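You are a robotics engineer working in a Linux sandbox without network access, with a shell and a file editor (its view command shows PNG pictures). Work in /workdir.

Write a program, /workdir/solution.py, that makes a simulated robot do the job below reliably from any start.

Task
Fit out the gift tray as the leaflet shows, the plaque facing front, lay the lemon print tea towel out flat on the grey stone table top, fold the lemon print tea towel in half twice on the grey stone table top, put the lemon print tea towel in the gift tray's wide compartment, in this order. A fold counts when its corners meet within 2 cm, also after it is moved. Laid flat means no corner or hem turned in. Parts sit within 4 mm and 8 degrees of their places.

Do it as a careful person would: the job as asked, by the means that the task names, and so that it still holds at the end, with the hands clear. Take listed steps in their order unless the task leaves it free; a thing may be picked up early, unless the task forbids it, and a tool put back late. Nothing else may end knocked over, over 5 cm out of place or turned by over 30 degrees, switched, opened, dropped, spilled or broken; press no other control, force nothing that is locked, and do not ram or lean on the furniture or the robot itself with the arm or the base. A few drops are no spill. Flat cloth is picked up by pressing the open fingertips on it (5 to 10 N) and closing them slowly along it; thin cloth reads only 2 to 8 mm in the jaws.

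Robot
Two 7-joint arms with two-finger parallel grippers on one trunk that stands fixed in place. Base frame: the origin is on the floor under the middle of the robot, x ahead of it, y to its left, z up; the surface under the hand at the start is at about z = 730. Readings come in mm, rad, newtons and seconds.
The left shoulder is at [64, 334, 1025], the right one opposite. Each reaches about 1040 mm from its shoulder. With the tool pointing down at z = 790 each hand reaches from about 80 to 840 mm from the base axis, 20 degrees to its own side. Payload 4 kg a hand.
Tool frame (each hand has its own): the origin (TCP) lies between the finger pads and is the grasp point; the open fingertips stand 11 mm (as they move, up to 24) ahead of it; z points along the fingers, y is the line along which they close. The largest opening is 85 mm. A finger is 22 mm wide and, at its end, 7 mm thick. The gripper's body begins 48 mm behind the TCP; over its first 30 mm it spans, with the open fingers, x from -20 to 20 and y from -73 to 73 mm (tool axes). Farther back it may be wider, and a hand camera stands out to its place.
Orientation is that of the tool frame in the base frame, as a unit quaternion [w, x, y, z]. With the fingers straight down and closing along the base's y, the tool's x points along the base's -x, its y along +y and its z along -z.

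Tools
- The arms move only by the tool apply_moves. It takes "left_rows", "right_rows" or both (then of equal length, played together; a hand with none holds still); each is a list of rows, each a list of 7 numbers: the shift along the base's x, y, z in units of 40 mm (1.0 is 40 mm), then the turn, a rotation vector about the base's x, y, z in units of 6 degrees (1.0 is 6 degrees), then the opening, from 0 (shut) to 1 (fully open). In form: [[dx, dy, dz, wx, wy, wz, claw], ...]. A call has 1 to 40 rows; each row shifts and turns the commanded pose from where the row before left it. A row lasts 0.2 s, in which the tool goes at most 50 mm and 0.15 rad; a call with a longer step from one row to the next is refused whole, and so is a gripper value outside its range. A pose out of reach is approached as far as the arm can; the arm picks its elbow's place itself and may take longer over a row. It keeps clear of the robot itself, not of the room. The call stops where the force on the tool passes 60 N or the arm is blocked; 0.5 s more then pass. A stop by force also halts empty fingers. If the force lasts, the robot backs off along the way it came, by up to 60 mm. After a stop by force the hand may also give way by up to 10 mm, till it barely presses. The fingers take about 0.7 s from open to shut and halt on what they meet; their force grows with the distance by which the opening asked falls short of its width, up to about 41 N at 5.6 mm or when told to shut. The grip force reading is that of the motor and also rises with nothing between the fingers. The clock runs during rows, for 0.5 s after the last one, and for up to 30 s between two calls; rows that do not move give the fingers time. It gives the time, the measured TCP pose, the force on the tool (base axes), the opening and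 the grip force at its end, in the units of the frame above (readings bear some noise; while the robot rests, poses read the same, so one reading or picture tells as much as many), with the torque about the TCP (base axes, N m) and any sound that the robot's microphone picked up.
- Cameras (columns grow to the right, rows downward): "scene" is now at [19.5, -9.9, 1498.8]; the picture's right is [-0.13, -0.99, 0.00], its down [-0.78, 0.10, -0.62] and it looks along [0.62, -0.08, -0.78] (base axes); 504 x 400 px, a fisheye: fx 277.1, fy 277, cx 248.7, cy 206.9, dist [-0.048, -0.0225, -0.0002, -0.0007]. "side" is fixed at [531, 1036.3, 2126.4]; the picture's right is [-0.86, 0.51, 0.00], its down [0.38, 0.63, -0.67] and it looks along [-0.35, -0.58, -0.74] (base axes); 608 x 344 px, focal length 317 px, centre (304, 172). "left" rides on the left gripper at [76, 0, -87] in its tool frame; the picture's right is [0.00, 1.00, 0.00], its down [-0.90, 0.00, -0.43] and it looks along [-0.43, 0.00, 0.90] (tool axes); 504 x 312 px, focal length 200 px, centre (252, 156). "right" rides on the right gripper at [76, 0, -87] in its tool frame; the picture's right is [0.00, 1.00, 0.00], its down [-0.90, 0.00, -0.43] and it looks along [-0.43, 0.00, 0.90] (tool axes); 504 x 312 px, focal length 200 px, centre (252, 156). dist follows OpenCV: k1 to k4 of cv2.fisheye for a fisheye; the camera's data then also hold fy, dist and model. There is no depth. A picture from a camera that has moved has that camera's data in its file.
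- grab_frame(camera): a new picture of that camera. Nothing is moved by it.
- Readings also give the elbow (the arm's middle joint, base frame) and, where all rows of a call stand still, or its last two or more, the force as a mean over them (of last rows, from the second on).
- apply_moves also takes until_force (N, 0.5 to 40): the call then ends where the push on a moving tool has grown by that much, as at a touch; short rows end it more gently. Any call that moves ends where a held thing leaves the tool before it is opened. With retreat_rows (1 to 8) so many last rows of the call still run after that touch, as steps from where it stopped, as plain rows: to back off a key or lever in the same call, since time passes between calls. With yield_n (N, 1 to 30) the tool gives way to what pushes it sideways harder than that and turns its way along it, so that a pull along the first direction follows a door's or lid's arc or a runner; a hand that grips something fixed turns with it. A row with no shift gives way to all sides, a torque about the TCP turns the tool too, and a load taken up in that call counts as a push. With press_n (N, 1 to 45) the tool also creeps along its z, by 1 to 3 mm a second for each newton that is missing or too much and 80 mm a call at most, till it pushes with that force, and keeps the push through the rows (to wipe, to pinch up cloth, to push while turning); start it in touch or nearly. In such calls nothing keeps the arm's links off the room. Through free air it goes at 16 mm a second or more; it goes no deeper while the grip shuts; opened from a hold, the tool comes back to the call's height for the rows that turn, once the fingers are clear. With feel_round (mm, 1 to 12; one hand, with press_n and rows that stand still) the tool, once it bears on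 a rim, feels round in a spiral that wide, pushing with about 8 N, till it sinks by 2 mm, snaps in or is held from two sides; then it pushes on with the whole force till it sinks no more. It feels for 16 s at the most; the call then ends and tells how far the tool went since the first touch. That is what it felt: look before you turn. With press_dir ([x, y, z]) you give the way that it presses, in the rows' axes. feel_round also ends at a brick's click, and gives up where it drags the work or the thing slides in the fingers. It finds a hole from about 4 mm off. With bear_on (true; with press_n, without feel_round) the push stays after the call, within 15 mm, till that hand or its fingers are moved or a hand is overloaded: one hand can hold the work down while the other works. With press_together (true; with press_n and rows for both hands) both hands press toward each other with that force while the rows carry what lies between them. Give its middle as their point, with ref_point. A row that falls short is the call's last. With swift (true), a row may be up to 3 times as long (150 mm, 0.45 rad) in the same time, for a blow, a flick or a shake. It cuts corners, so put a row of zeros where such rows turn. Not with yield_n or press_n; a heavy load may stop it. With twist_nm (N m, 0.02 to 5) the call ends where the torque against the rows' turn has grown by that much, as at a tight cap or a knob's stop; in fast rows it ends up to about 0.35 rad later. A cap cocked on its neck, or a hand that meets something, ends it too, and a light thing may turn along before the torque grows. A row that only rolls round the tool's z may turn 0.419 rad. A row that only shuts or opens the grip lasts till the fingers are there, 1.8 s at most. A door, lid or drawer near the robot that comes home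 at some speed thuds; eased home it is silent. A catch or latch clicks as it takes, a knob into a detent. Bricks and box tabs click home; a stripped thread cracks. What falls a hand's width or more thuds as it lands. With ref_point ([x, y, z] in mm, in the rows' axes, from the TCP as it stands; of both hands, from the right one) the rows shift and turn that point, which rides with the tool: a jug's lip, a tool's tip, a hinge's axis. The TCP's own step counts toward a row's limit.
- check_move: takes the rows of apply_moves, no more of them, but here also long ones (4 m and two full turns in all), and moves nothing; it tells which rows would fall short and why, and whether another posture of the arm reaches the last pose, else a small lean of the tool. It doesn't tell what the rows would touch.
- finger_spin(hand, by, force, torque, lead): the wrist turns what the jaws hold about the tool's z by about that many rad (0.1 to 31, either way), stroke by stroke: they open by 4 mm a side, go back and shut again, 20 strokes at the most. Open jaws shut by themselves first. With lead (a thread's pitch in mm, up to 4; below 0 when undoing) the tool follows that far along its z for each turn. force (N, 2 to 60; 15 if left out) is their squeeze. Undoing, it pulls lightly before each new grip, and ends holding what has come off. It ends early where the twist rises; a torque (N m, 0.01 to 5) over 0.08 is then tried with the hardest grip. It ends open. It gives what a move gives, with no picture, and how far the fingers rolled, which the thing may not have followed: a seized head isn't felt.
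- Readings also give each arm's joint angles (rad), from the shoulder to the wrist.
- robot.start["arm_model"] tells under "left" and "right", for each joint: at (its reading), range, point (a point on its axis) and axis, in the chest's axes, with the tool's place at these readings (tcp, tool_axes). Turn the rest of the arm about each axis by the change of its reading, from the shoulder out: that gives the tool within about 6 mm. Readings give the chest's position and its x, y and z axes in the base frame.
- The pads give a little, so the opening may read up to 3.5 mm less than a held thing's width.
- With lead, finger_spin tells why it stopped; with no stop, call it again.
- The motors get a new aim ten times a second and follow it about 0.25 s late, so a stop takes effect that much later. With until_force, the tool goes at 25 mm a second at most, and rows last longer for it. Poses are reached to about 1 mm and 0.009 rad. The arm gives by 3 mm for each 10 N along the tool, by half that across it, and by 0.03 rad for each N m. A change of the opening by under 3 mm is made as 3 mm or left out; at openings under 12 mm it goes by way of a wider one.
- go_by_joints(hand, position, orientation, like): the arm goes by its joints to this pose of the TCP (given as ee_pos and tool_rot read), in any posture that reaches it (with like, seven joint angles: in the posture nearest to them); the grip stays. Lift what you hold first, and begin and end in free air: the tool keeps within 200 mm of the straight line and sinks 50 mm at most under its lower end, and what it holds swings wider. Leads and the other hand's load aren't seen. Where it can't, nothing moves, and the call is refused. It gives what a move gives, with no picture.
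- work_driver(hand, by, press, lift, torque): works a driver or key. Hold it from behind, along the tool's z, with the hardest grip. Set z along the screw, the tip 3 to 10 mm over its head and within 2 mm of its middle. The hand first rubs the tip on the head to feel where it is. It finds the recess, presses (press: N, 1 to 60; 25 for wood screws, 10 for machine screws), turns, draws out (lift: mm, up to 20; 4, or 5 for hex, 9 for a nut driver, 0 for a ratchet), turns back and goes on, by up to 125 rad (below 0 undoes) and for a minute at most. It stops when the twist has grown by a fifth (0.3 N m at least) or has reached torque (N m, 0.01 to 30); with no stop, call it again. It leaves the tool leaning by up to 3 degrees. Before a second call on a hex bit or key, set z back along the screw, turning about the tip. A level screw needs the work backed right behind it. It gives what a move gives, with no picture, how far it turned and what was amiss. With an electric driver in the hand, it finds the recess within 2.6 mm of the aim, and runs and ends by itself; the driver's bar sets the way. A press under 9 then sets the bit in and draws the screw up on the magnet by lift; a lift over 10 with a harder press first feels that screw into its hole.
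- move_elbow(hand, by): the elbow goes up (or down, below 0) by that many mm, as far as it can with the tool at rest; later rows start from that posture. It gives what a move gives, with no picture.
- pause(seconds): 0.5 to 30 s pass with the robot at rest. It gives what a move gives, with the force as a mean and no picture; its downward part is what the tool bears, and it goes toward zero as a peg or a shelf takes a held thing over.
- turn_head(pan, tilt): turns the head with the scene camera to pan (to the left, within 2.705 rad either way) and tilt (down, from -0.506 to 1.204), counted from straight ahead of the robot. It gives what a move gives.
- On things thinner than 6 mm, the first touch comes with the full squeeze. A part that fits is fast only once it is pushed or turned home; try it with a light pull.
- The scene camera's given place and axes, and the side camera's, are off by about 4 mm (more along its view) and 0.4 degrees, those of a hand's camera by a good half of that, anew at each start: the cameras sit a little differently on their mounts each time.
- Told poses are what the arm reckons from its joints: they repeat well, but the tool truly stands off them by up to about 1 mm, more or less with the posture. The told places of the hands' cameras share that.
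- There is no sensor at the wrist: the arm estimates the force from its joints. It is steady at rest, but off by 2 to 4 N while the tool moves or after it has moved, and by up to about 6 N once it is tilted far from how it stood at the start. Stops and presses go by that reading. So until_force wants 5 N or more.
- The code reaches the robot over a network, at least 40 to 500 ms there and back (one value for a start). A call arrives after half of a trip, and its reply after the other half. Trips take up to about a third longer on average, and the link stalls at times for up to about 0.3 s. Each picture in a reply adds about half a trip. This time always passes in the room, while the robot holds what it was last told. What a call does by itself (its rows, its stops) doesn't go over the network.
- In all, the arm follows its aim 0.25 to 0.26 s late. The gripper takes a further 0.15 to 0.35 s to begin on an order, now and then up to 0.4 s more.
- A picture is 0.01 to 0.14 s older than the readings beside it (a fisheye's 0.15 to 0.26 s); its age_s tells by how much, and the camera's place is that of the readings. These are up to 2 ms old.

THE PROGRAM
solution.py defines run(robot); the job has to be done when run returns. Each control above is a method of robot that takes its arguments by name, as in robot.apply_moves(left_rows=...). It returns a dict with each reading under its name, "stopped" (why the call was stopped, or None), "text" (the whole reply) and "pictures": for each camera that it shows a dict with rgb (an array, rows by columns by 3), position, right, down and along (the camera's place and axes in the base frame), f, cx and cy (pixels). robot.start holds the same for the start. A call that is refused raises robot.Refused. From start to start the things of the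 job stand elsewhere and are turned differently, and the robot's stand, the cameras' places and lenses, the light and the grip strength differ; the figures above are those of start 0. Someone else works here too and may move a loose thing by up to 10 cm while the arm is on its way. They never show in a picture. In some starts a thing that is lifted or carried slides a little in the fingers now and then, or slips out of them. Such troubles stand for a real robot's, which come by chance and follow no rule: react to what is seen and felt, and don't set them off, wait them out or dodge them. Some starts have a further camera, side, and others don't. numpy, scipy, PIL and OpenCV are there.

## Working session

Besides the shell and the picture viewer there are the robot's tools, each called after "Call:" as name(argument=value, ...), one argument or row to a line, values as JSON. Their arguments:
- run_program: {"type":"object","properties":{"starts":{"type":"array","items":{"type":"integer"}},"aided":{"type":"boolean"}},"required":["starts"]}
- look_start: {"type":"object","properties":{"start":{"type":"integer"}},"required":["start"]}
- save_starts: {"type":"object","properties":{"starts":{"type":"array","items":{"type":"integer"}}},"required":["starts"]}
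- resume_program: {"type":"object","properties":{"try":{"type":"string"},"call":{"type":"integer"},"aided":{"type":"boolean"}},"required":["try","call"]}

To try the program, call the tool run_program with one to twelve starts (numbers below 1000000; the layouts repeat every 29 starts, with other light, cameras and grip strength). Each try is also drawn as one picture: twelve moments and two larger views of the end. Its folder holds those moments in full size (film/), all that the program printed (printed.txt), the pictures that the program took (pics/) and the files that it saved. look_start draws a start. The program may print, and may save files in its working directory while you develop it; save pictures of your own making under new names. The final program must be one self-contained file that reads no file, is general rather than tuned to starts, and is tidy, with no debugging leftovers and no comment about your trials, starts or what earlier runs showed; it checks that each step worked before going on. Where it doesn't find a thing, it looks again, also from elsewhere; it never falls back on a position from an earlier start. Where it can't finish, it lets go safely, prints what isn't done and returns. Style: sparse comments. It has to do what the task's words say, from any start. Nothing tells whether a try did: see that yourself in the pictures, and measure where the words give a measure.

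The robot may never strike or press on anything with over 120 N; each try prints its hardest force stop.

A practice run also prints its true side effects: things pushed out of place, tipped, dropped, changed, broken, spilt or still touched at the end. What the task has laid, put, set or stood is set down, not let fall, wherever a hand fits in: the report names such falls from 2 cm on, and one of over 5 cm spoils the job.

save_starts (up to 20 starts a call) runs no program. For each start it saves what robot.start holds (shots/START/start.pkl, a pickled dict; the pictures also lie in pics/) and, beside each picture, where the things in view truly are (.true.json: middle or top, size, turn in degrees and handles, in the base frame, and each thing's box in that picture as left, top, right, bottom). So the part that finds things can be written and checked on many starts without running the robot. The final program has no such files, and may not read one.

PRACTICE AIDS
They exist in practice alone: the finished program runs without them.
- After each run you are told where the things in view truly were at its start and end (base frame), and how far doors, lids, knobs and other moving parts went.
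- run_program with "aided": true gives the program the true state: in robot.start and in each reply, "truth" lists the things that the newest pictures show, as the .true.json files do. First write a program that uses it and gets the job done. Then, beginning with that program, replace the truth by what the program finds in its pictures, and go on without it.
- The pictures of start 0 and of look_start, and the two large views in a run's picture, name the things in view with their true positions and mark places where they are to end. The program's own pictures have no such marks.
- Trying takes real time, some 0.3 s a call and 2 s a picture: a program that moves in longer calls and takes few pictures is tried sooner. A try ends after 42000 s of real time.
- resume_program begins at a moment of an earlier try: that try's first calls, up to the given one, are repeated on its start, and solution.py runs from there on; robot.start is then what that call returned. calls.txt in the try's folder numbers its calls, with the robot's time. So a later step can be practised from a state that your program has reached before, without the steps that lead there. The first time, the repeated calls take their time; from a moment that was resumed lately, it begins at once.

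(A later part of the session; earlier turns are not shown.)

```bash
cd /workdir && wc -l src/*.py && cat src/a_rig.py src/d_motion.py
```

```text
   161 src/a_rig.py
    35 src/b_cam.py
   160 src/c_arm.py
   152 src/d_motion.py
   139 src/e_see.py
    94 src/f_fit.py
   219 src/g_scene.py
   236 src/h_parts.py
   245 src/i_fitter.py
    86 src/s_slide.py
   187 src/t_cloth.py
   333 src/u_towel.py
   141 src/v_fold.py
  2188 total
from contextlib import suppress
from itertools import product

import numpy as np
import cv2
from scipy import ndimage
from scipy.optimize import least_squares, minimize
from scipy.spatial.transform import Rotation

HANDS = ("left", "right")
SIDE = {"left": 1, "right": -1}
JAW = 85.0
CAMERA_AT = np.array([76.0, 0.0, -87.0])
UP = np.array([0.0, 0.0, 1.0])
DOWN = [0, 0, -1]


class Trouble(Exception):
    pass


class Slipped(Trouble):
    pass


class Lost(Trouble):
    pass


def other(h):
    return HANDS[h == "left"]


def unit(v):
    v = np.asarray(v, float)
    return v / np.maximum(np.linalg.norm(v, axis=-1, keepdims=True), 1e-9)


def norm(v):
    return float(np.linalg.norm(v))


def wrap(a):
    return (a + 180.0) % 360.0 - 180.0


def heading(v):
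    return float(np.degrees(np.arctan2(v[1], v[0])))


def direction(yaw):
    return np.array([np.cos(np.radians(yaw)), np.sin(np.radians(yaw)), 0.0])


def at(p, z):
    return np.array([p[0], p[1], z], float)


def turn(axis, degrees):
    return Rotation.from_rotvec(unit(axis) * np.radians(degrees)).as_matrix()


def rotvec(R):
    return Rotation.from_matrix(R).as_rotvec()


def tool(yaw, pitch=0.0, roll=0.0):
    """Fingers down, camera side toward yaw; pitch swings the fingertips toward the camera side."""
    down = np.diag([1.0, -1.0, -1.0])
    return turn(UP, yaw) @ turn([0, 1, 0], -pitch) @ turn([1, 0, 0], roll) @ down


class Rig:
    """The robot, with its newest readings and the poses that were last commanded."""

    def __init__(self, robot):
        self.robot = robot
        self.now = dict(robot.start)
        self.aim = {h: self.pose(h) for h in HANDS}
        self.claw = {h: float(np.clip(self.width(h) / JAW, 0, 1)) for h in HANDS}

    def call(self, name, **args):
        reply = getattr(self.robot, name)(**args)
        self.now.update(reply)
        self.reply = reply
        return reply

    def pos(self, h):
        return np.array(self.now[h + "_ee_pos"], float)

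    def rot(self, h):
        w, x, y, z = self.now[h + "_tool_rot"]
        return Rotation.from_quat([x, y, z, w]).as_matrix()

    def pose(self, h):
        return self.pos(h), self.rot(h)

    def width(self, h):
        return float(self.now[h + "_gripper_width"])

    def force(self, h):
        return np.array(self.now[h + "_contact_force"], float)

    def joints(self, h):
        return np.array(self.now[h + "_joint angles"], float)

    def play(self, tracks, **options):
        """Plays equally long lists of (position, rotation, claw), one entry a row."""
        n = len(next(iter(tracks.values())))
        for i in range(0, n, 40):
            rows = {}
            for h, track in tracks.items():
                p0, R0 = self.aim[h]
                rows[h + "_rows"] = []
                for p, R, claw in track[i:i + 40]:
                    row = [*((p - p0) / 40), *(np.degrees(rotvec(R @ R0.T)) / 6), np.clip(claw, 0, 1)]
                    rows[h + "_rows"].append([round(float(v), 5) for v in row])
                    p0, R0 = p, R
                self.aim[h], self.claw[h] = (p0, R0), claw
            reply = self.call("apply_moves", **rows, **options)
            stopped, short = reply["stopped"], "out of reach" in reply["text"]
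            if short and not all(self.there(h, *self.aim[h], 10, 5) for h in tracks):
                stopped = stopped or "out of reach"
            if stopped or short or "press_n" in options:
                for h in tracks:
                    self.aim[h] = self.pose(h)
            if stopped and "left the tool" in stopped:
                raise Slipped("a thing slips out of the fingers")
            if stopped:
                return stopped
        return None

    def move(self, goals, step=45.0, swing=8.0, **options):
        """Moves one or both hands through equally many waypoints (position, rotation[, claw])."""
        tracks = {h: [] for h in goals}
        last = {h: (*self.aim[h], self.claw[h]) for h in goals}
        for k in range(len(next(iter(goals.values())))):
            legs, n = {}, 1
            for h, way in goals.items():
                p0, R0, c0 = last[h]
                p = p0 if way[k][0] is None else np.asarray(way[k][0], float)
                R = R0 if way[k][1] is None else way[k][1]
                c = way[k][2] if len(way[k]) > 2 else c0
                w = rotvec(R @ R0.T)
                n = max(n, int(np.ceil(norm(p - p0) / step)), int(np.ceil(np.degrees(norm(w)) / swing)))
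                legs[h], last[h] = (p0, R0, p, w, c), (p, R, c)
            for h, (p0, R0, p, w, c) in legs.items():
                for t in np.arange(1, n + 1) / n:
                    tracks[h].append((p0 + t * (p - p0), Rotation.from_rotvec(t * w).as_matrix() @ R0, c))
        return self.play(tracks, **options)

    def go(self, h, p=None, R=None, claw=None, **options):
        return self.move({h: [(p, R, self.claw[h] if claw is None else claw)]}, **options)

    def grip(self, hands, opening, rows=1, **options):
        hands = [hands] if isinstance(hands, str) else hands
        return self.play({h: [(*self.aim[h], c) for c in np.linspace(self.claw[h], opening / JAW, rows + 1)[1:]]
                          for h in hands}, **options)

    def frame(self, camera):
        return self.call("grab_frame", camera=camera)["pictures"][camera]


class Mover(Rig):
    """Moves that mind the arms' reach and the room."""

    def __init__(self, robot):
        super().__init__(robot)
        self.arm = {h: Arm(h, robot.start) for h in HANDS}
        self.table = None
        self.solids = {}
        self.load = {}

    def floor(self):
        return self.table.origin[2]

    def room(self, points, only=None):
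        """How far these points of the table lie from the named things, or from all and the table's front edge."""
        gaps = [distance(points) for name in only or self.solids if name != "arm" for distance in self.solids.get(name, [])]
        return np.min(gaps + [self.table.into(points)[..., 0] + 1000 * bool(only)], axis=0)

    def clearance(self, h, p, R, opening, skip=(), load=None):
        points, radii = self.arm[h].balls(p, R, opening)
        if load is not None:
            points, radii = np.vstack([points, load @ R.T + p]), np.r_[radii, np.zeros(len(load))]
        gaps = [(distance(points) - radii).min() for name, group in self.solids.items() if name not in skip
                for distance in group]
        return min(gaps, default=100.0)

    def apart(self, poses):
        (a, ra), (b, rb) = (self.arm[h].balls(*poses[h], 50) for h in HANDS)
        return float((np.linalg.norm(a[:, None] - b[None], axis=-1) - ra[:, None] - rb[None]).min())

    def cost(self, h, p, R, opening, skip=(), rises=(0,), room=12.0):
        """Infinite for a pose out of reach or in collision; small for an easy one with room around it."""
        strain = max(self.arm[h].strain(p + rise * UP, R) for rise in rises)
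        if strain >= 1:
            return np.inf
        gap = min(self.clearance(h, p + rise * UP, R, opening, skip) for rise in rises)
        return np.inf if gap < 1 else strain ** 2 + 3 * max(0, 1 - gap / room) ** 2

    def there(self, h, p, R, mm=6.0, degrees=3.0):
        return norm(self.pos(h) - p) < mm and np.degrees(norm(rotvec(R @ self.rot(h).T))) < degrees

    def raise_elbow(self, h, slack=60.0):
        p, R = self.pose(h)
        top = self.arm[h].elbow(p - HAND_LENGTH * R[:, 2])
        elbow = np.array(self.now[h + "_elbow"])
        if norm(top - elbow) > slack:
            self.call("move_elbow", hand=h, by=float(max(top[2] - elbow[2], 0) + 10))

    def wake(self):
        """Turns both wrists toward the middle of their range and raises the elbows."""
        axes = {h: self.robot.start["arm_model"][h]["axis"][6] for h in HANDS}
        self.move({h: [(None, turn(axes[h], -np.degrees(self.joints(h)[6]) / 2) @ self.rot(h))] for h in HANDS})
        for h in HANDS:
            self.raise_elbow(h)

    def unwind(self, h):
        """Brings a wrist that has rolled over back to its usual side."""
        joints = self.joints(h)
        if abs(joints[4]) < 1.9:
            return
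        u, v, z = self.table.into(self.pos(h))
        self.aim[h] = self.pose(h)
        self.move({h: [(self.table.out([u, v, max(z, 200)]), None), (self.table.out([min(u, 300), max(v, -250), max(z, 200)]), None)]})
        p = self.table.out([200, 250 if h == "left" else -120, 300])
        R = tool(self.arm[h].azimuth(p))
        x, y, z, w = Rotation.from_matrix(R).as_quat()
        try:
            self.call("go_by_joints", hand=h, position=p.tolist(), orientation=[w, x, y, z], like=list(self.robot.start[h + "_joint angles"]))
        except self.robot.Refused:
            raise Trouble(f"the {h} wrist cannot be turned back") from None
        self.aim[h] = self.pose(h)

    def route(self, h, p, R, height):
        p0, R0 = self.aim[h]
        a, b = (at(p0, max(p0[2], height)), R0), (at(p, max(p[2], height)), R)
        fine, kept = self.arm[h].between(a, b) + [b], [a]
        for pose, (q, S) in zip(fine, fine[1:]):
            if norm(q - kept[-1][0]) > 44 or np.degrees(norm(rotvec(S @ kept[-1][1].T))) > 7.9:
                kept.append(pose)
        return [a] + [self.dodged(h, *pose) for pose in kept[1:]] + [b, (np.asarray(p, float), R)]

    def dodged(self, h, p, R):
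        """A pose on the way, shifted off the wall and the leaflet as far as is needed."""
        low = [name for name in self.solids if name not in ("room", "leaflet")]
        for shift in sorted(((u, v, 0) for u in range(-120, 61, 20) for v in range(0, 221, 20)), key=norm):
            q = p + self.table.R @ shift
            if self.clearance(h, q, R, JAW, low, self.load.get(h)) > 18 and (not any(shift) or self.arm[h].strain(q, R) < 1):
                return q, R
        return p, R

    def stages(self, h, way):
        """The elbow drifts sideways as the hand turns, so near a wall the way is cut into short stages."""
        stages, turned = [[]], 0.0
        for (_, before, *_), pose in zip(way[:1] + way, way):
            elbow = self.arm[h].elbow(pose[0] - HAND_LENGTH * pose[1][:, 2])
            turned += np.degrees(norm(rotvec(pose[1] @ before.T)))
            if turned > max(20, (self.room(elbow, ["room"]) - 60) / 1.5):
                stages, turned = stages + [[]], 0.0
            stages[-1].append(pose)
        return stages

    def travel(self, h, p, R, height=0.0, opening=None, step=45.0):
        """Goes to a pose by way of the given height."""
        for attempt in range(3):
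            self.unwind(h)
            claw = self.claw[h] if opening is None else opening / JAW
            way = [(q, S, claw) for q, S in self.route(h, p, R, height)]
            for k, stage in enumerate(self.stages(h, [way[0][:2]] + way[1:])):
                if k:
                    self.raise_elbow(h, 25)
                stopped = self.move({h: stage}, step=step)
                if stopped:
                    break
            if self.there(h, p, R):
                return self.raise_elbow(h, 25 if self.room(np.array(self.now[h + "_elbow"]), ["room"]) < 170 else 60)
            self.aim[h] = self.pose(h)
            back = unit(at(self.arm[h].shoulder + [420, 0, 0] - self.pos(h), 0))
            self.go(h, self.pos(h) + 25 * back + [0, 0, 20 if self.pos(h)[2] < 1000 else -20])
            self.raise_elbow(h)
        raise Trouble(f"the {h} hand does not get to {np.round(p)}")

    def touch(self, h, p, force=6.0):
        """Moves toward p till something is met; tells whether it was."""
        return bool(self.go(h, p, until_force=force))

    def view_pose(self, h, target, distance, yaws=None, pitch=15.0):
        """A pose whose camera has the target in the part of the picture that the fingers leave free."""
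        arm, best = self.arm[h], (np.inf, None)
        base = arm.azimuth(target)
        for rank, yaw in enumerate(base + np.arange(-150, 151, 30) if yaws is None else yaws):
            for extra in (0, -15, 15, 30, 45):
                R = tool(yaw, pitch + extra)
                p = target - distance * (R @ unit([-0.22, 0, 1])) - R @ CAMERA_AT
                cost = self.cost(h, p, R, JAW, room=35) + abs(extra) / 25
                cost += np.degrees(norm(rotvec(R @ self.aim[h][1].T))) / 250 if yaws is None else rank / 10
                best = min(best, (cost, (p, R)), key=lambda b: b[0])
        if best[1] is None:
            raise Trouble(f"no view of {np.round(target)} for the {h} hand")
        return best[1]

    def look(self, h, target, distance, yaws=None, pitch=15.0):
        p, R = self.view_pose(h, np.asarray(target, float), distance, yaws, pitch)
        self.travel(h, p, R, min(p[2], 880), None if h in self.load else JAW)
        return self.frame(h)

    def park(self, h, wide=20):
        arm = self.arm[h]
        u, v, z = self.table.into(at(arm.shoulder + 420 * direction(wide if h == "left" else -wide), 1080))
        p = self.table.out([u, max(v, -440), z])
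        self.travel(h, p, tool(arm.azimuth(p)), 880)
```

```bash
cd /workdir && cat src/u_towel.py src/v_fold.py
```

```text
PINCH = 50.0
RIDGE = 19.0


def closing(opening):
    """Claw values that shut slowly, and at the last in one step."""
    return np.minimum(np.r_[opening, np.linspace(opening, 11, int(opening / 4.5)), 0, 0, 0], opening) / JAW


def drape(start, end, hang):
    """(ahead, height, roll) for fingertips that draw what hangs under them over the table till it lies."""
    drag = end - start - hang
    return [(start, hang + 50, 0), (start + 5, hang + 22, 0), (start + 0.8 * drag + 8, hang - 22, 0),
            (end - 0.5 * hang, 0.48 * hang, 0), (end - 40, 32, 0), (end - 12, 14, 0), (end, 5, 0)]


def sweep(end, flap):
    """The last of a drape with a flap ahead of the fingers: back while that comes down, then on again."""
    return [(end - 0.35 * flap, flap + 14, 0), (end - 0.9 * flap - 10, 0.62 * flap, 0), (end - 1.5 * flap - 12, 8, 0), (end, 7, 0)]


class Lift:
    """Both hands go up from their pinches, swing round, and follow a path (ahead, height, roll) in a frame."""

    def __init__(self, tips, yaws, swing, place, path):
        self.tips, self.yaws, self.swing, self.place, self.path = tips, yaws, swing, place, path
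        self.top = place.out([path[0][0], 0, path[0][1]])
        self.middle = (tips["left"] + tips["right"]) / 2

    def stops(self, span, centres):
        arms = {h: tip - self.middle if span is None else unit(tip - self.middle) * span / 2 for h, tip in self.tips.items()}
        return {h: [(centre + turn(UP, turned) @ arms[h], self.yaws[h] + turned,
                     np.radians(roll) * direction(self.place.yaw + 90 + turned - self.swing)) for centre, turned, roll in centres]
                for h in HANDS}

    def rise(self, span=None, roll=0.0, shares=(0.05, 0.95, 1)):
        return self.stops(span, [(at(self.middle, self.middle[2] + t * (self.top - self.middle)[2]), 0, (1 - t) * roll) for t in shares])

    def onward(self, span=None):
        way = at(self.top - self.middle, 0)
        shares = np.sin(np.linspace(0, np.pi / 2, int(max(norm(way) / 19, abs(self.swing) / 4.5, 3)))) ** 2
        centres = [(self.top - (1 - t) * way, t * self.swing, 0) for t in shares]
        centres += [(self.place.out([ahead, 0, height]), self.swing, roll) for ahead, height, roll in self.path[:1] * 7 + self.path]
        return self.stops(span, centres)


class Clother(Slider):
    """Pinches, carries and lays down cloth."""

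    def front(self, u, shift=0.0, low=60.0, high=345.0, yaw=0.0):
        """A place on the table in front of the robot, as far as these bounds along the table allow."""
        return self.table.inner([u, np.clip(self.table.into([460, 0, 0])[1] + shift, low, high), 0], yaw)

    @property
    def bed(self):
        return self.front(230)

    def wait(self, h):
        """Holds a hand up beside the bed, over the table."""
        spot = self.bed.out([60, SIDE[h] * 340, 300])
        self.travel(h, *self.holding(h, spot, self.arm[h].azimuth(spot)), self.floor() + 200, JAW)

    def cloth_seen(self, h, target, distance, yaws, whole=True):
        """Looks at the towel from above; from further places too if the whole is wanted and some is not clear."""
        sheet = Sheet(self.table, (-40, -340), (620, 640), 1.5)
        allowed = (self.room(sheet.points + 2 * UP) > 0) | (self.table.into(sheet.points)[..., 0] < 1)
        pics, cloth = [], None
        for attempt in range(4):
            pics.append(unburnt(self.look(h, target, distance, yaws)))
            try:
                cloth = Cloth(sheet, *sheet.draw(pics, 3), allowed)
            except Trouble:
                target = self.bed.out([0, 220 * (-1) ** attempt, 0])
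                continue
            rim = near(cloth.mask, 4) & (cloth.depth < 6)
            hidden = rim & (~cloth.seen | (sheet.glare(cloth.colour) > 1.17) & (attempt == 0))
            if hidden.sum() < 25 or not whole:
                break
            target = self.bed.into(sheet.points[blobs(hidden)[0]].mean(0))
            target = self.bed.out(np.clip(target, [-110, -220, 0], [210, 160, 0]))
        if cloth is None:
            raise Trouble("the towel is not found")
        return cloth

    def view_bed(self, target=None, distance=440.0):
        self.withdraw()
        self.wait("left")
        return self.cloth_seen("right", self.bed.origin if target is None else target, distance, self.bed.yaw + np.array([0, -15, 15]))

    def holding(self, h, tip, yaw, lean=(0, 0, 0), level=False):
        """The pose with the fingertips at a point; level keeps both tips equally high."""
        R = joined(yaw, lean)
        p, R = self.arm[h].eased(tip, R, TIP, R[:, 1] if level else None, 50 if level else 76)
        if not level and tip[2] < self.floor() + 12:
            even = self.holding(h, tip, yaw, R[:, 1] * (R[:, 1] @ lean), True)
            if self.arm[h].strain(*even) < 0.8 and even[1][2, 0] > -0.5:
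                return even
        low = p[2] + TIP * R[2, 2] - 11 * abs(R[2, 0]) - 7 * abs(R[2, 1]) - self.floor()
        return p + max(0, -low) * UP, R

    def tip(self, h):
        p, R = self.aim[h]
        return p + TIP * R[:, 2]

    def yaw(self, h):
        return split(self.aim[h][1])[0]

    def pinch_cost(self, h, tip, yaw, opening=PINCH, lean=(0, 0, 0)):
        p, R = self.holding(h, at(tip, self.floor()), yaw, lean, True)
        if R[2, 0] < -0.5:
            return np.inf, (p, R)
        return self.cost(h, p, R, opening, room=15) + 3 * (1 + R[2, 2]), (p, R)

    def aside(self, h, p, R):
        """A pose above this one and off to the hand's own side, clear of the other arm."""
        tip = at(p + TIP * R[:, 2], self.floor() + 110) + [0, 110 * SIDE[h], 0]
        return self.dodged(h, *self.holding(h, tip, split(R)[0]))

    def approach(self, poses, opening, gap=20.0):
        crowded = len(poses) == 2 and self.apart(poses) < 140 and max(norm(self.pos(h) - p) for h, (p, _) in poses.items()) > 70
        for h, (p, R) in poses.items():
            stop = self.aside(h, p, R) if crowded else (p + gap * UP, R)
            self.travel(h, *stop, self.floor() + 130 * (norm(self.pos(h) - p) > 70), opening)
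        if crowded and self.move({h: [(p + z * UP, R) for z in (90, gap)] for h, (p, R) in poses.items()}):
            raise Trouble("the hands do not get to the towel together")

    def withdraw(self):
        if self.apart(self.aim) < 140:
            self.move({h: [self.aside(h, *self.aim[h])] for h in HANDS})

    def stand_on(self, poses, opening):
        self.approach(poses, opening, 28)
        for h, (p, _) in poses.items():
            self.touch(h, p - 14 * UP)

    def pinch(self, poses, opening):
        """Pinches the cloth under these poses; folds that spring out of the closing jaws do not matter."""
        self.stand_on(poses, opening)
        for attempt in range(3):
            with suppress(Slipped):
                return self.play({h: [(at(p, self.aim[h][0][2]), R, claw) for claw in closing(opening)] for h, (p, R) in poses.items()},
                                 press_n=8, press_dir=DOWN)
            opening = min(map(self.width, poses))

    def let_go(self, hands, opening=PINCH, rise=90.0):
        self.grip(hands, opening, rows=2)
        self.move({h: [(self.aim[h][0] + z * UP, None) for z in (15, rise)] for h in hands}, step=25)

    def paired(self, stops):
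        """Poses for both hands at their stops, leant apart as far as is needed to keep the arms clear of each other."""
        sideways = 3 * ramp(stops[0][0][2] - self.floor(), 50, 150)
        axis, options = left_of(unit(unit(stops[0][0] - stops[1][0]) + [0, sideways, 0])), []
        for angle in np.radians(range(0, 28, 3)):
            poses = {h: self.holding(h, tip, yaw, lean + SIDE[h] * angle * axis) for h, (tip, yaw, lean) in zip(HANDS, stops)}
            options.append((self.apart(poses), poses))
            if options[-1][0] > 38:
                break
        return max(options, key=lambda option: option[0])[1]

    def posed(self, ways):
        if len(ways) == 1:
            return {h: [self.holding(h, *stop) for stop in way] for h, way in ways.items()}
        pairs = [self.paired(stops) for stops in zip(ways["left"], ways["right"])]
        return {h: [poses[h] for poses in pairs] for h in HANDS}

    def carry(self, ways, step=30.0, **options):
        """Moves fingertips that hold cloth through lists of (point, yaw, lean)."""
        stopped = self.move(self.posed(ways), step=step, **options)
        if min(self.width(h) for h in ways) < 0.4:
            raise Slipped("the towel slips out of the fingers")
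        if stopped and not options:
            raise Trouble("the arms do not get through with the towel: " + stopped)
        return stopped

    def way_cost(self, ways):
        """Counts strain, lack of room, and how far the hands have to lean otherwise than wanted, most of all near the table."""
        poses, cost = self.posed(ways), 0
        for h in HANDS:
            for (p, R), (tip, yaw, lean) in zip(poses[h], ways[h]):
                off = (1 - R[:, 2] @ joined(yaw, lean)[:, 2]) * (12 if tip[2] < self.floor() + 60 else 2)
                cost = max(cost, self.cost(h, p, R, 10, room=15 - 11 * bool(lean.any())) + off)
        gap = min(self.apart(dict(zip(HANDS, pair))) for pair in zip(*poses.values()))
        return cost + (np.inf if gap < 25 else max(0, 1 - gap / 60))

    def best_lift(self, pairs, lays, span=None):
        """The easiest way to lift by one of these pairs of points and to lay down by one of these (frame, path), with its cost.
        A pair's first point comes to lie on the frame's left."""
        lifts, best = [], (np.inf, None)
        for pair, hands in product(pairs, (HANDS, HANDS[::-1])):
            tips, ridge = dict(zip(hands, pair)), heading(pair[0] - pair[1])
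            for sides in ((0, 180), (180, 180), (0, 0), (180, 0)):
                yaws = dict(zip(hands, ridge + np.array(sides)))
                costs, poses = zip(*(self.pinch_cost(h, tips[h], yaws[h]) for h in HANDS))
                for rank, (place, path) in enumerate(lays if self.apart(dict(zip(HANDS, poses))) > 20 else []):
                    lift = Lift(tips, yaws, wrap(place.yaw + 90 - ridge), place, path)
                    ways = {h: way[:1] + way[::-4] for h, way in lift.onward(span).items()}
                    twist = max(abs(wrap(yaw - self.arm[h].azimuth(p))) for h in HANDS for p, yaw, _ in ways[h])
                    lifts.append((sum(costs) + rank / 20 + (twist / 140) ** 8 + abs(lift.swing) / 300, lift, ways))
        for cost, lift, ways in sorted(lifts, key=lambda option: option[0]):
            if cost < best[0]:
                best = min(best, (cost + self.way_cost(ways), lift), key=lambda option: option[0])
        return best

    def pinch_both(self, lift, openings, least=1.5):
        """Pinches with both hands, and anew with one that holds too little."""
        hands = HANDS[::-1]
        for opening in openings:
            self.pinch({h: self.pinch_cost(h, lift.tips[h], lift.yaws[h])[1] for h in hands}, opening)
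            hands = [h for h in hands if self.width(h) < least]
            if not hands:
                return
            self.let_go(hands, opening, rise=28)
        raise Trouble("the fingers get no hold on the towel")

    def put_down(self):
        """Sets down whatever cloth a hand still holds."""
        for h in HANDS:
            self.aim[h] = self.pose(h)
        low = [h for h in HANDS if self.tip(h)[2] < self.floor() + 160 and self.room(at(self.tip(h), self.floor())) > 30]
        if low:
            self.move({h: [(self.pos(h) - max(self.tip(h)[2] - self.floor() - 25, 0) * UP, None)] for h in low}, step=25)
            self.let_go(low)
        holding = [h for h in HANDS if 0.4 < self.width(h) < 20]
        if len(holding) == 1:
            self.wait(other(holding[0]))
        if holding:
            span = min(norm(self.tip("left") - self.tip("right")), 300) if len(holding) > 1 else 160
            spots = {h: self.bed.out([-30, SIDE[h] * span / 2, 30]) for h in holding}
            self.move(self.posed({h: [(at(spot, z), self.arm[h].azimuth(spot), np.zeros(3))
                                      for z in (max(self.tip(h)[2], spot[2] + 150), spot[2])] for h, spot in spots.items()}), step=30)
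            self.let_go(holding)


class Spreader(Clother):
    """Spreads the towel: hung from a line near one end, as on a clothesline, it is drawn over the table and laid down."""

    def has_room(self, place, behind, length, width):
        """Whether a cloth lies on the table there, with nothing in its way from this far behind its middle."""
        lying = self.table.into(place.out(grid_of((-length / 2, length / 2), (-width / 2, width / 2), (0,))))
        swept = place.out(grid_of(np.linspace(-behind, length / 2, 9), np.linspace(-width / 2, width / 2, 7), (2,)))
        return lying[:, 0].min() > 15 and lying[:, 1].max() < TABLE_HALF - 20 and self.room(swept, ("tray", "board", "leaflet")).min() > 12

    def lays(self, line):
        held = max(line.flap, 30)
        start, end = -line.length / 2 - 75, line.length / 2 - held
        path = drape(start, end, line.length - held - RIDGE)
        if line.flap:
            path = [stop for stop in path if stop[1] > line.flap + 10] + sweep(end, line.flap - RIDGE)
        yaws = (90, -90) if line.length == LONG else (0, 180)
        places = [self.front(240 if yaw == 0 else 205, shift, yaw=yaw) for shift in (0, 50, -50, 100) for yaw in yaws]
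        return [(place, path) for place in places if self.has_room(place, -start, line.length, line.width)][:6]

    def next_lay(self, cloth):
        """The best line that both hands reach and the lift by it, if there is one."""
        best = (np.inf, None)
        for line in sorted([*cloth.hem_lines(), *cloth.tip_lines(PINCH)], key=lambda line: line.cost)[:8]:
            if line.cost + 0.5 < best[0]:
                pairs = [line.ends] if line.flap else [line.ends, line.ends[::-1]]
                cost, lift = self.best_lift(pairs, self.lays(line), line.width - 2 * INSET)
                best = min(best, (line.cost + cost / 2, (line, lift)), key=lambda option: option[0])
        return best[1]

    def lay_anew(self, line, lift):
        self.pinch_both(lift, (PINCH, 58))
        self.carry(lift.rise(), 40)
        span, whole = norm(np.subtract(*line.ends)), line.width - 2 * INSET - 3
        if span < whole - 5:
            taut = self.carry(lift.rise(whole, shares=(1,)), 10, until_force=7)
            span = norm(self.tip("left") - self.tip("right")) - 5 * bool(taut)
        self.carry(lift.onward(span))
        self.let_go(HANDS)

    def smooth(self, slack, ends):
        """Draws a pleat out with the shut fingers of both hands, which slide on the cloth once it is taut."""
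        pull, options = unit(ends[0] - ends[1]) * (slack / 2 + 7), []
        for hands, sides in product((HANDS, HANDS[::-1]), product((90, -90), repeat=2)):
            ways = {h: [(at(end + t * sense * pull, self.floor()), heading(pull) + side, np.zeros(3)) for t in (0, 1)]
                    for h, end, sense, side in zip(hands, ends, (1, -1), sides)}
            twist = sum(abs(wrap(way[0][1] - self.arm[h].azimuth(way[0][0]))) for h, way in ways.items())
            options.append((self.way_cost(ways) + twist / 400, ways))
        cost, ways = min(options, key=lambda option: option[0])
        if cost == np.inf:
            raise Trouble("the hands do not reach the towel together")
        poses = self.posed(ways)
        self.stand_on({h: poses[h][0] for h in HANDS[::-1]}, 0)
        self.move({h: [self.aim[h], (self.aim[h][0] + b[0] - a[0], b[1])] for h, (a, b) in poses.items()}, step=6, press_n=6, press_dir=DOWN)
        self.move({h: [(self.aim[h][0] + 70 * UP, None)] for h in HANDS}, step=25)

    def loosen(self, cloth):
        """Hangs the towel from one hand and draws it out along the table."""
        options = []
        for nook, h, side in product(cloth.tips, HANDS, range(0, 360, 45)):
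            yaw = heading(nook.inward) + side
            tip = cloth.room_for(nook.tip, direction(yaw + 90), PINCH)
            cost, pose = self.pinch_cost(h, tip, yaw)
            twist = wrap(yaw - self.arm[h].azimuth(tip))
            options.append((cost + norm(tip - nook.tip) / 30 + (twist / 90) ** 2 - 2 * nook.true, h, pose, tip, twist))
        cost, h, pose, tip, twist = min(options, key=lambda option: option[0])
        if cost == np.inf:
            raise Lost("the towel lies out of reach")
        self.park(other(h), 30)
        self.pinch({h: pose}, PINCH)
        place = self.front(190, yaw=90 * SIDE[h])
        stops = [tip + z * UP for z in (20, 200, 400)] + [place.out([ahead, 0, z]) for ahead, z, _ in drape(-230, 230, 400)]
        self.carry({h: [(p, self.arm[h].azimuth(p) + twist, np.zeros(3)) for p in stops]}, 40)
        self.let_go([h])

    def spread(self, tries=28):
        best = idle = pulls = 0
        for attempt in range(tries):
            cloth = self.view_bed()
            if cloth.lies_flat(8 + 2 * pulls):
                return cloth
            try:
                if cloth.is_open() and pulls < 4 and cloth.gathers()[0] >= 8 + 2 * pulls:
                    pulls += 1
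                    self.smooth(*cloth.gathers())
                    continue
                share, pulls = cloth.area / (LONG * SHORT), 0
                best, idle = (share, 0) if share > min(best + 0.05, 0.75) else (best, idle + 1)
                lay = idle < 2 + (len(cloth.corners) > 2) and self.next_lay(cloth)
                if lay:
                    self.lay_anew(*lay)
                else:
                    best = 0
                    self.loosen(cloth)
            except Lost:
                raise
            except Trouble:
                self.put_down()
        raise Lost("the towel does not come to lie flat")


SLANT, BITE, CUFF = 50.0, 24.0, 41.0
TWO_LAYERS = 2.2


def leaning(toward, degrees):
    """The lean of a hand whose body tips this way."""
    return np.radians(degrees) * left_of(toward)


class Flap:
    """The half of the once folded towel that is turned over: its hem runs from the folded edge to the open corner."""

    def __init__(self, hem, goal):
        self.hem, self.goal, self.length = hem, goal, norm(hem[1] - hem[0])
        self.along = unit(hem[1] - hem[0])
        self.out = left_of(self.along) * np.sign(left_of(self.along) @ (hem[0] - goal[0]))
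        self.yaw = heading(self.out) + 90

    def lifted(self, s, height, lean):
        """A stop for the hand that holds the folded edge."""
        return self.hem[0] - BITE * self.out + s * self.along + height * UP, self.yaw + 90, leaning(-self.out, lean)

    def astride(self, s, opening, spin=0.0, depth=BITE, height=1.5):
        """A slanted pose with one fingertip on the table under the hem."""
        R = joined(self.yaw, leaning(self.out, SLANT))
        R = turn(R[:, 2], spin * np.sign(R[:, 0] @ self.along)) @ R
        up = R[:, 1] * np.sign(R[2, 1])
        nose = self.hem[0] + s * self.along - depth * self.out + (7 * up[2] + 11 * abs(R[2, 0]) + height) * UP
        return nose + opening / 2 * up - tip_ahead(opening) * R[:, 2], R, opening / JAW

    def over(self, s, held, slants, angles):
        """Stops on the arc about the fold, for a hand that holds so much of the hem in its jaws."""
        a, b = (ends[0] + s / self.length * (ends[1] - ends[0]) for ends in (self.hem, self.goal))
        radius = norm(a - b) / 2 - held
        return [((a + b) / 2 + radius * np.cos(t) * unit(a - b) + ((radius - 22) * np.sin(t) + 12) * UP, self.yaw,
                 leaning(self.out, np.interp(np.degrees(t), (10, 80, 160), (slants[0], 0, -slants[1])))) for t in np.radians(angles)]

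    def ways(self, angles):
        return {"left": self.over(22, CUFF + 3, (0, 30), angles), "right": self.over(self.length - 26, BITE + 5, (SLANT, 30), angles)}


class Folder(Spreader):
    """Folds the spread towel twice and draws it into the tray."""

    pack = None

    def folding_places(self, behind):
        """Places for the first fold, those first where the second is easiest."""
        def strain(place):
            flap = Flap(*(place.out([[LONG / 4, y, 0], [-LONG / 4, y, 0]]) for y in (-SHORT / 2, SHORT / 2)))
            return self.way_cost(flap.ways((0, 180))) + self.pinch_cost("left", *flap.lifted(14, 0, 0)[:2])[0]
        places = [Place([x, y, self.floor()], 13) for x in (420, 440, 460) for y in (-35, -10, -60, -80)]
        return sorted((place for place in places if self.has_room(place, behind, LONG / 2 + 60, SHORT - 30)), key=strain)[:4]

    def first_fold(self, cloth):
        """Lifted along its middle line, the halves hang evenly and are laid down together."""
        a, b, c, d = cloth.quad()
        ends = max(((a + d) / 2, (b + c) / 2), ((a + b) / 2, (c + d) / 2), key=lambda line: -norm(line[0] - line[1]))
        pair, start, hang = cloth.across(*ends, INSET), -LONG / 4 - 80, (LONG - PINCH) / 2
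        path = drape(start, hang - LONG / 4, hang)
        lift = self.best_lift([pair, pair[::-1]], [(place, path) for place in self.folding_places(-start)])[1]
        if lift is None:
            raise Trouble("the hands do not reach the towel together")
        self.pinch_both(lift, (PINCH, 58, 66))
        self.carry(lift.rise(), 24)
        self.carry(lift.onward(), 24)
        self.let_go(HANDS, 26)
        self.pack = lift.place

    def trace(self, flap):
        """The left hand lifts the folded edge; the right takes both hems between its fingers there and slides to the open corner."""
        lifted = lambda *stop: self.holding("left", *flap.lifted(*stop))
        self.travel("right", *flap.astride(70, 46, 40, -30, 30)[:2], self.floor() + 130, 46)
        self.pinch({"left": lifted(14, 0, 0)}, 44)
        self.carry({"left": [flap.lifted(20, 25, 5), flap.lifted(47, 62, 22)]}, 15)
        self.move({"right": [flap.astride(50, 46, 40, depth) for depth in (-25, BITE)]}, step=12)
        self.move({"right": [flap.astride(72, 42, 25), flap.astride(100, 34)], "left": [lifted(32, 42, 15), lifted(22, 12, 0)]}, step=8)
        self.go("right", *flap.astride(flap.length - 26, 34), step=10)
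        gaps = [34, 34, 28, 22, 16, 11, 0, 0, 0]
        self.play({"right": [(*flap.astride(flap.length - 26, max(a, 3))[:2], b / JAW) for a, b in zip(gaps, gaps[1:])]})
        self.let_go(["left"], 30, 50)

    def edge_pinch(self, h, edge, out, yaw):
        """One finger holds the cloth down while the other pushes its edge in, so that all layers rise between them."""
        opening = CUFF + 7
        pose = lambda gap: self.holding(h, edge + (gap / 2 - CUFF) * out, yaw, leaning(out, 3.1), True)
        self.stand_on({h: pose(opening)}, opening)
        (p, R), claws = self.aim[h], closing(opening)
        self.play({h: [(at(pose(max(a * JAW, 6))[0], p[2]), R, b) for a, b in zip(np.r_[claws[0], claws], claws)]}, press_n=8, press_dir=DOWN)

    def second_fold(self, cloth):
        a, b, c, d = cloth.squared()
        flap = Flap(np.array([b, a]), np.array([c, d]))
        self.trace(flap)
        self.edge_pinch("left", b + 22 * flap.along, flap.out, flap.yaw)
        self.carry(flap.ways((10, 25, 45, 65, 90, 110, 130, 150, 165, 180)), 20)
        upper = {h: R[:, 1] * np.sign(R[:, 1] @ flap.out) for h, (_, R) in self.aim.items()}
        self.play({h: [(p + t * 10 * upper[h], R, 26 / JAW) for t in (0, 0.01, 0.6, 1)] for h, (p, R) in self.aim.items()})
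        self.move({h: [(p - x * flap.out + z * UP, R) for x, z in ((35, 15), (50, 60))] for h, (p, R) in self.aim.items()}, step=15)
        self.pack = Place((a + b + 3 * (c + d)) / 8, heading(flap.out))

    def serving_place(self):
        """Where the tray stands beside the second fold, its wide compartment toward it."""
        return Place(self.pack.out([SHORT / 4 + 50, 0, 0]), self.pack.yaw - 13).inner([150, 0, 0])

    def take_pack(self, tips, yaws, way, opening=44.0, height=7.5):
        """Closes the fingers on the bulge of the fold, clear of the layers that lie flat."""
        pose = lambda h, gap: (tips[h] + gap / 2 * way + (height + tip_ahead(gap) - 1.5) * UP, tool(yaws[h]))
        self.approach({h: pose(h, opening) for h in HANDS[::-1]}, opening, 35)
        self.move({h: [pose(h, opening)] for h in HANDS}, step=15)
        gaps = list(np.linspace(opening, 0, 10))
        self.play({h: [(*pose(h, max(a, 5)), b / JAW) for a, b in zip(gaps + [0], gaps[1:] + [0, 0])] for h in HANDS})

    def towing(self, tips, yaws, way):
        """Stops that draw the towel by its fold over the tray's rim; it never hangs, so its layers stay together."""
        middle = (tips["left"] + tips["right"]) / 2
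        x, y, _ = self.tray.into(middle)
        swing = wrap(self.tray.yaw - heading(way))
        path = [(x + 8, 22, 0), (-175, 50, 0.7), (-140, 52, 1), (-90, 50, 1), (-30, 34, 1), (9, 16, 1)]
        return {h: [(self.tray.out([ahead, (1 - t) * y, z]) + turn(UP, t * swing) @ (tips[h] - middle), yaws[h] + t * swing, np.zeros(3))
                    for ahead, z, t in path] for h in HANDS}

    def tow_plan(self, pair, way):
        options = []
        for hands in (HANDS, HANDS[::-1]):
            tips, yaws = dict(zip(hands, pair)), dict.fromkeys(HANDS, heading(way) + 90)
            ways = self.towing(tips, yaws, way)
            options.append((self.way_cost(ways) + sum(self.pinch_cost(h, tips[h], yaws[h])[0] for h in HANDS), tips, yaws, ways))
        return min(options, key=lambda option: option[0])

    def put_in_tray(self, cloth):
        a, b, c, d = cloth.squared()
        way, along = left_of(unit(a - b)), unit(b - a)
        cost, tips, yaws, ways = self.tow_plan([cloth.rim(end, -way) - 25 * way for end in (a + 24 * along, b - 24 * along)], way)
        if cost == np.inf:
            raise Trouble("the hands do not reach the tray together")
        self.take_pack(tips, yaws, way)
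        self.carry(ways, 14)
        self.let_go(HANDS, 26)
```

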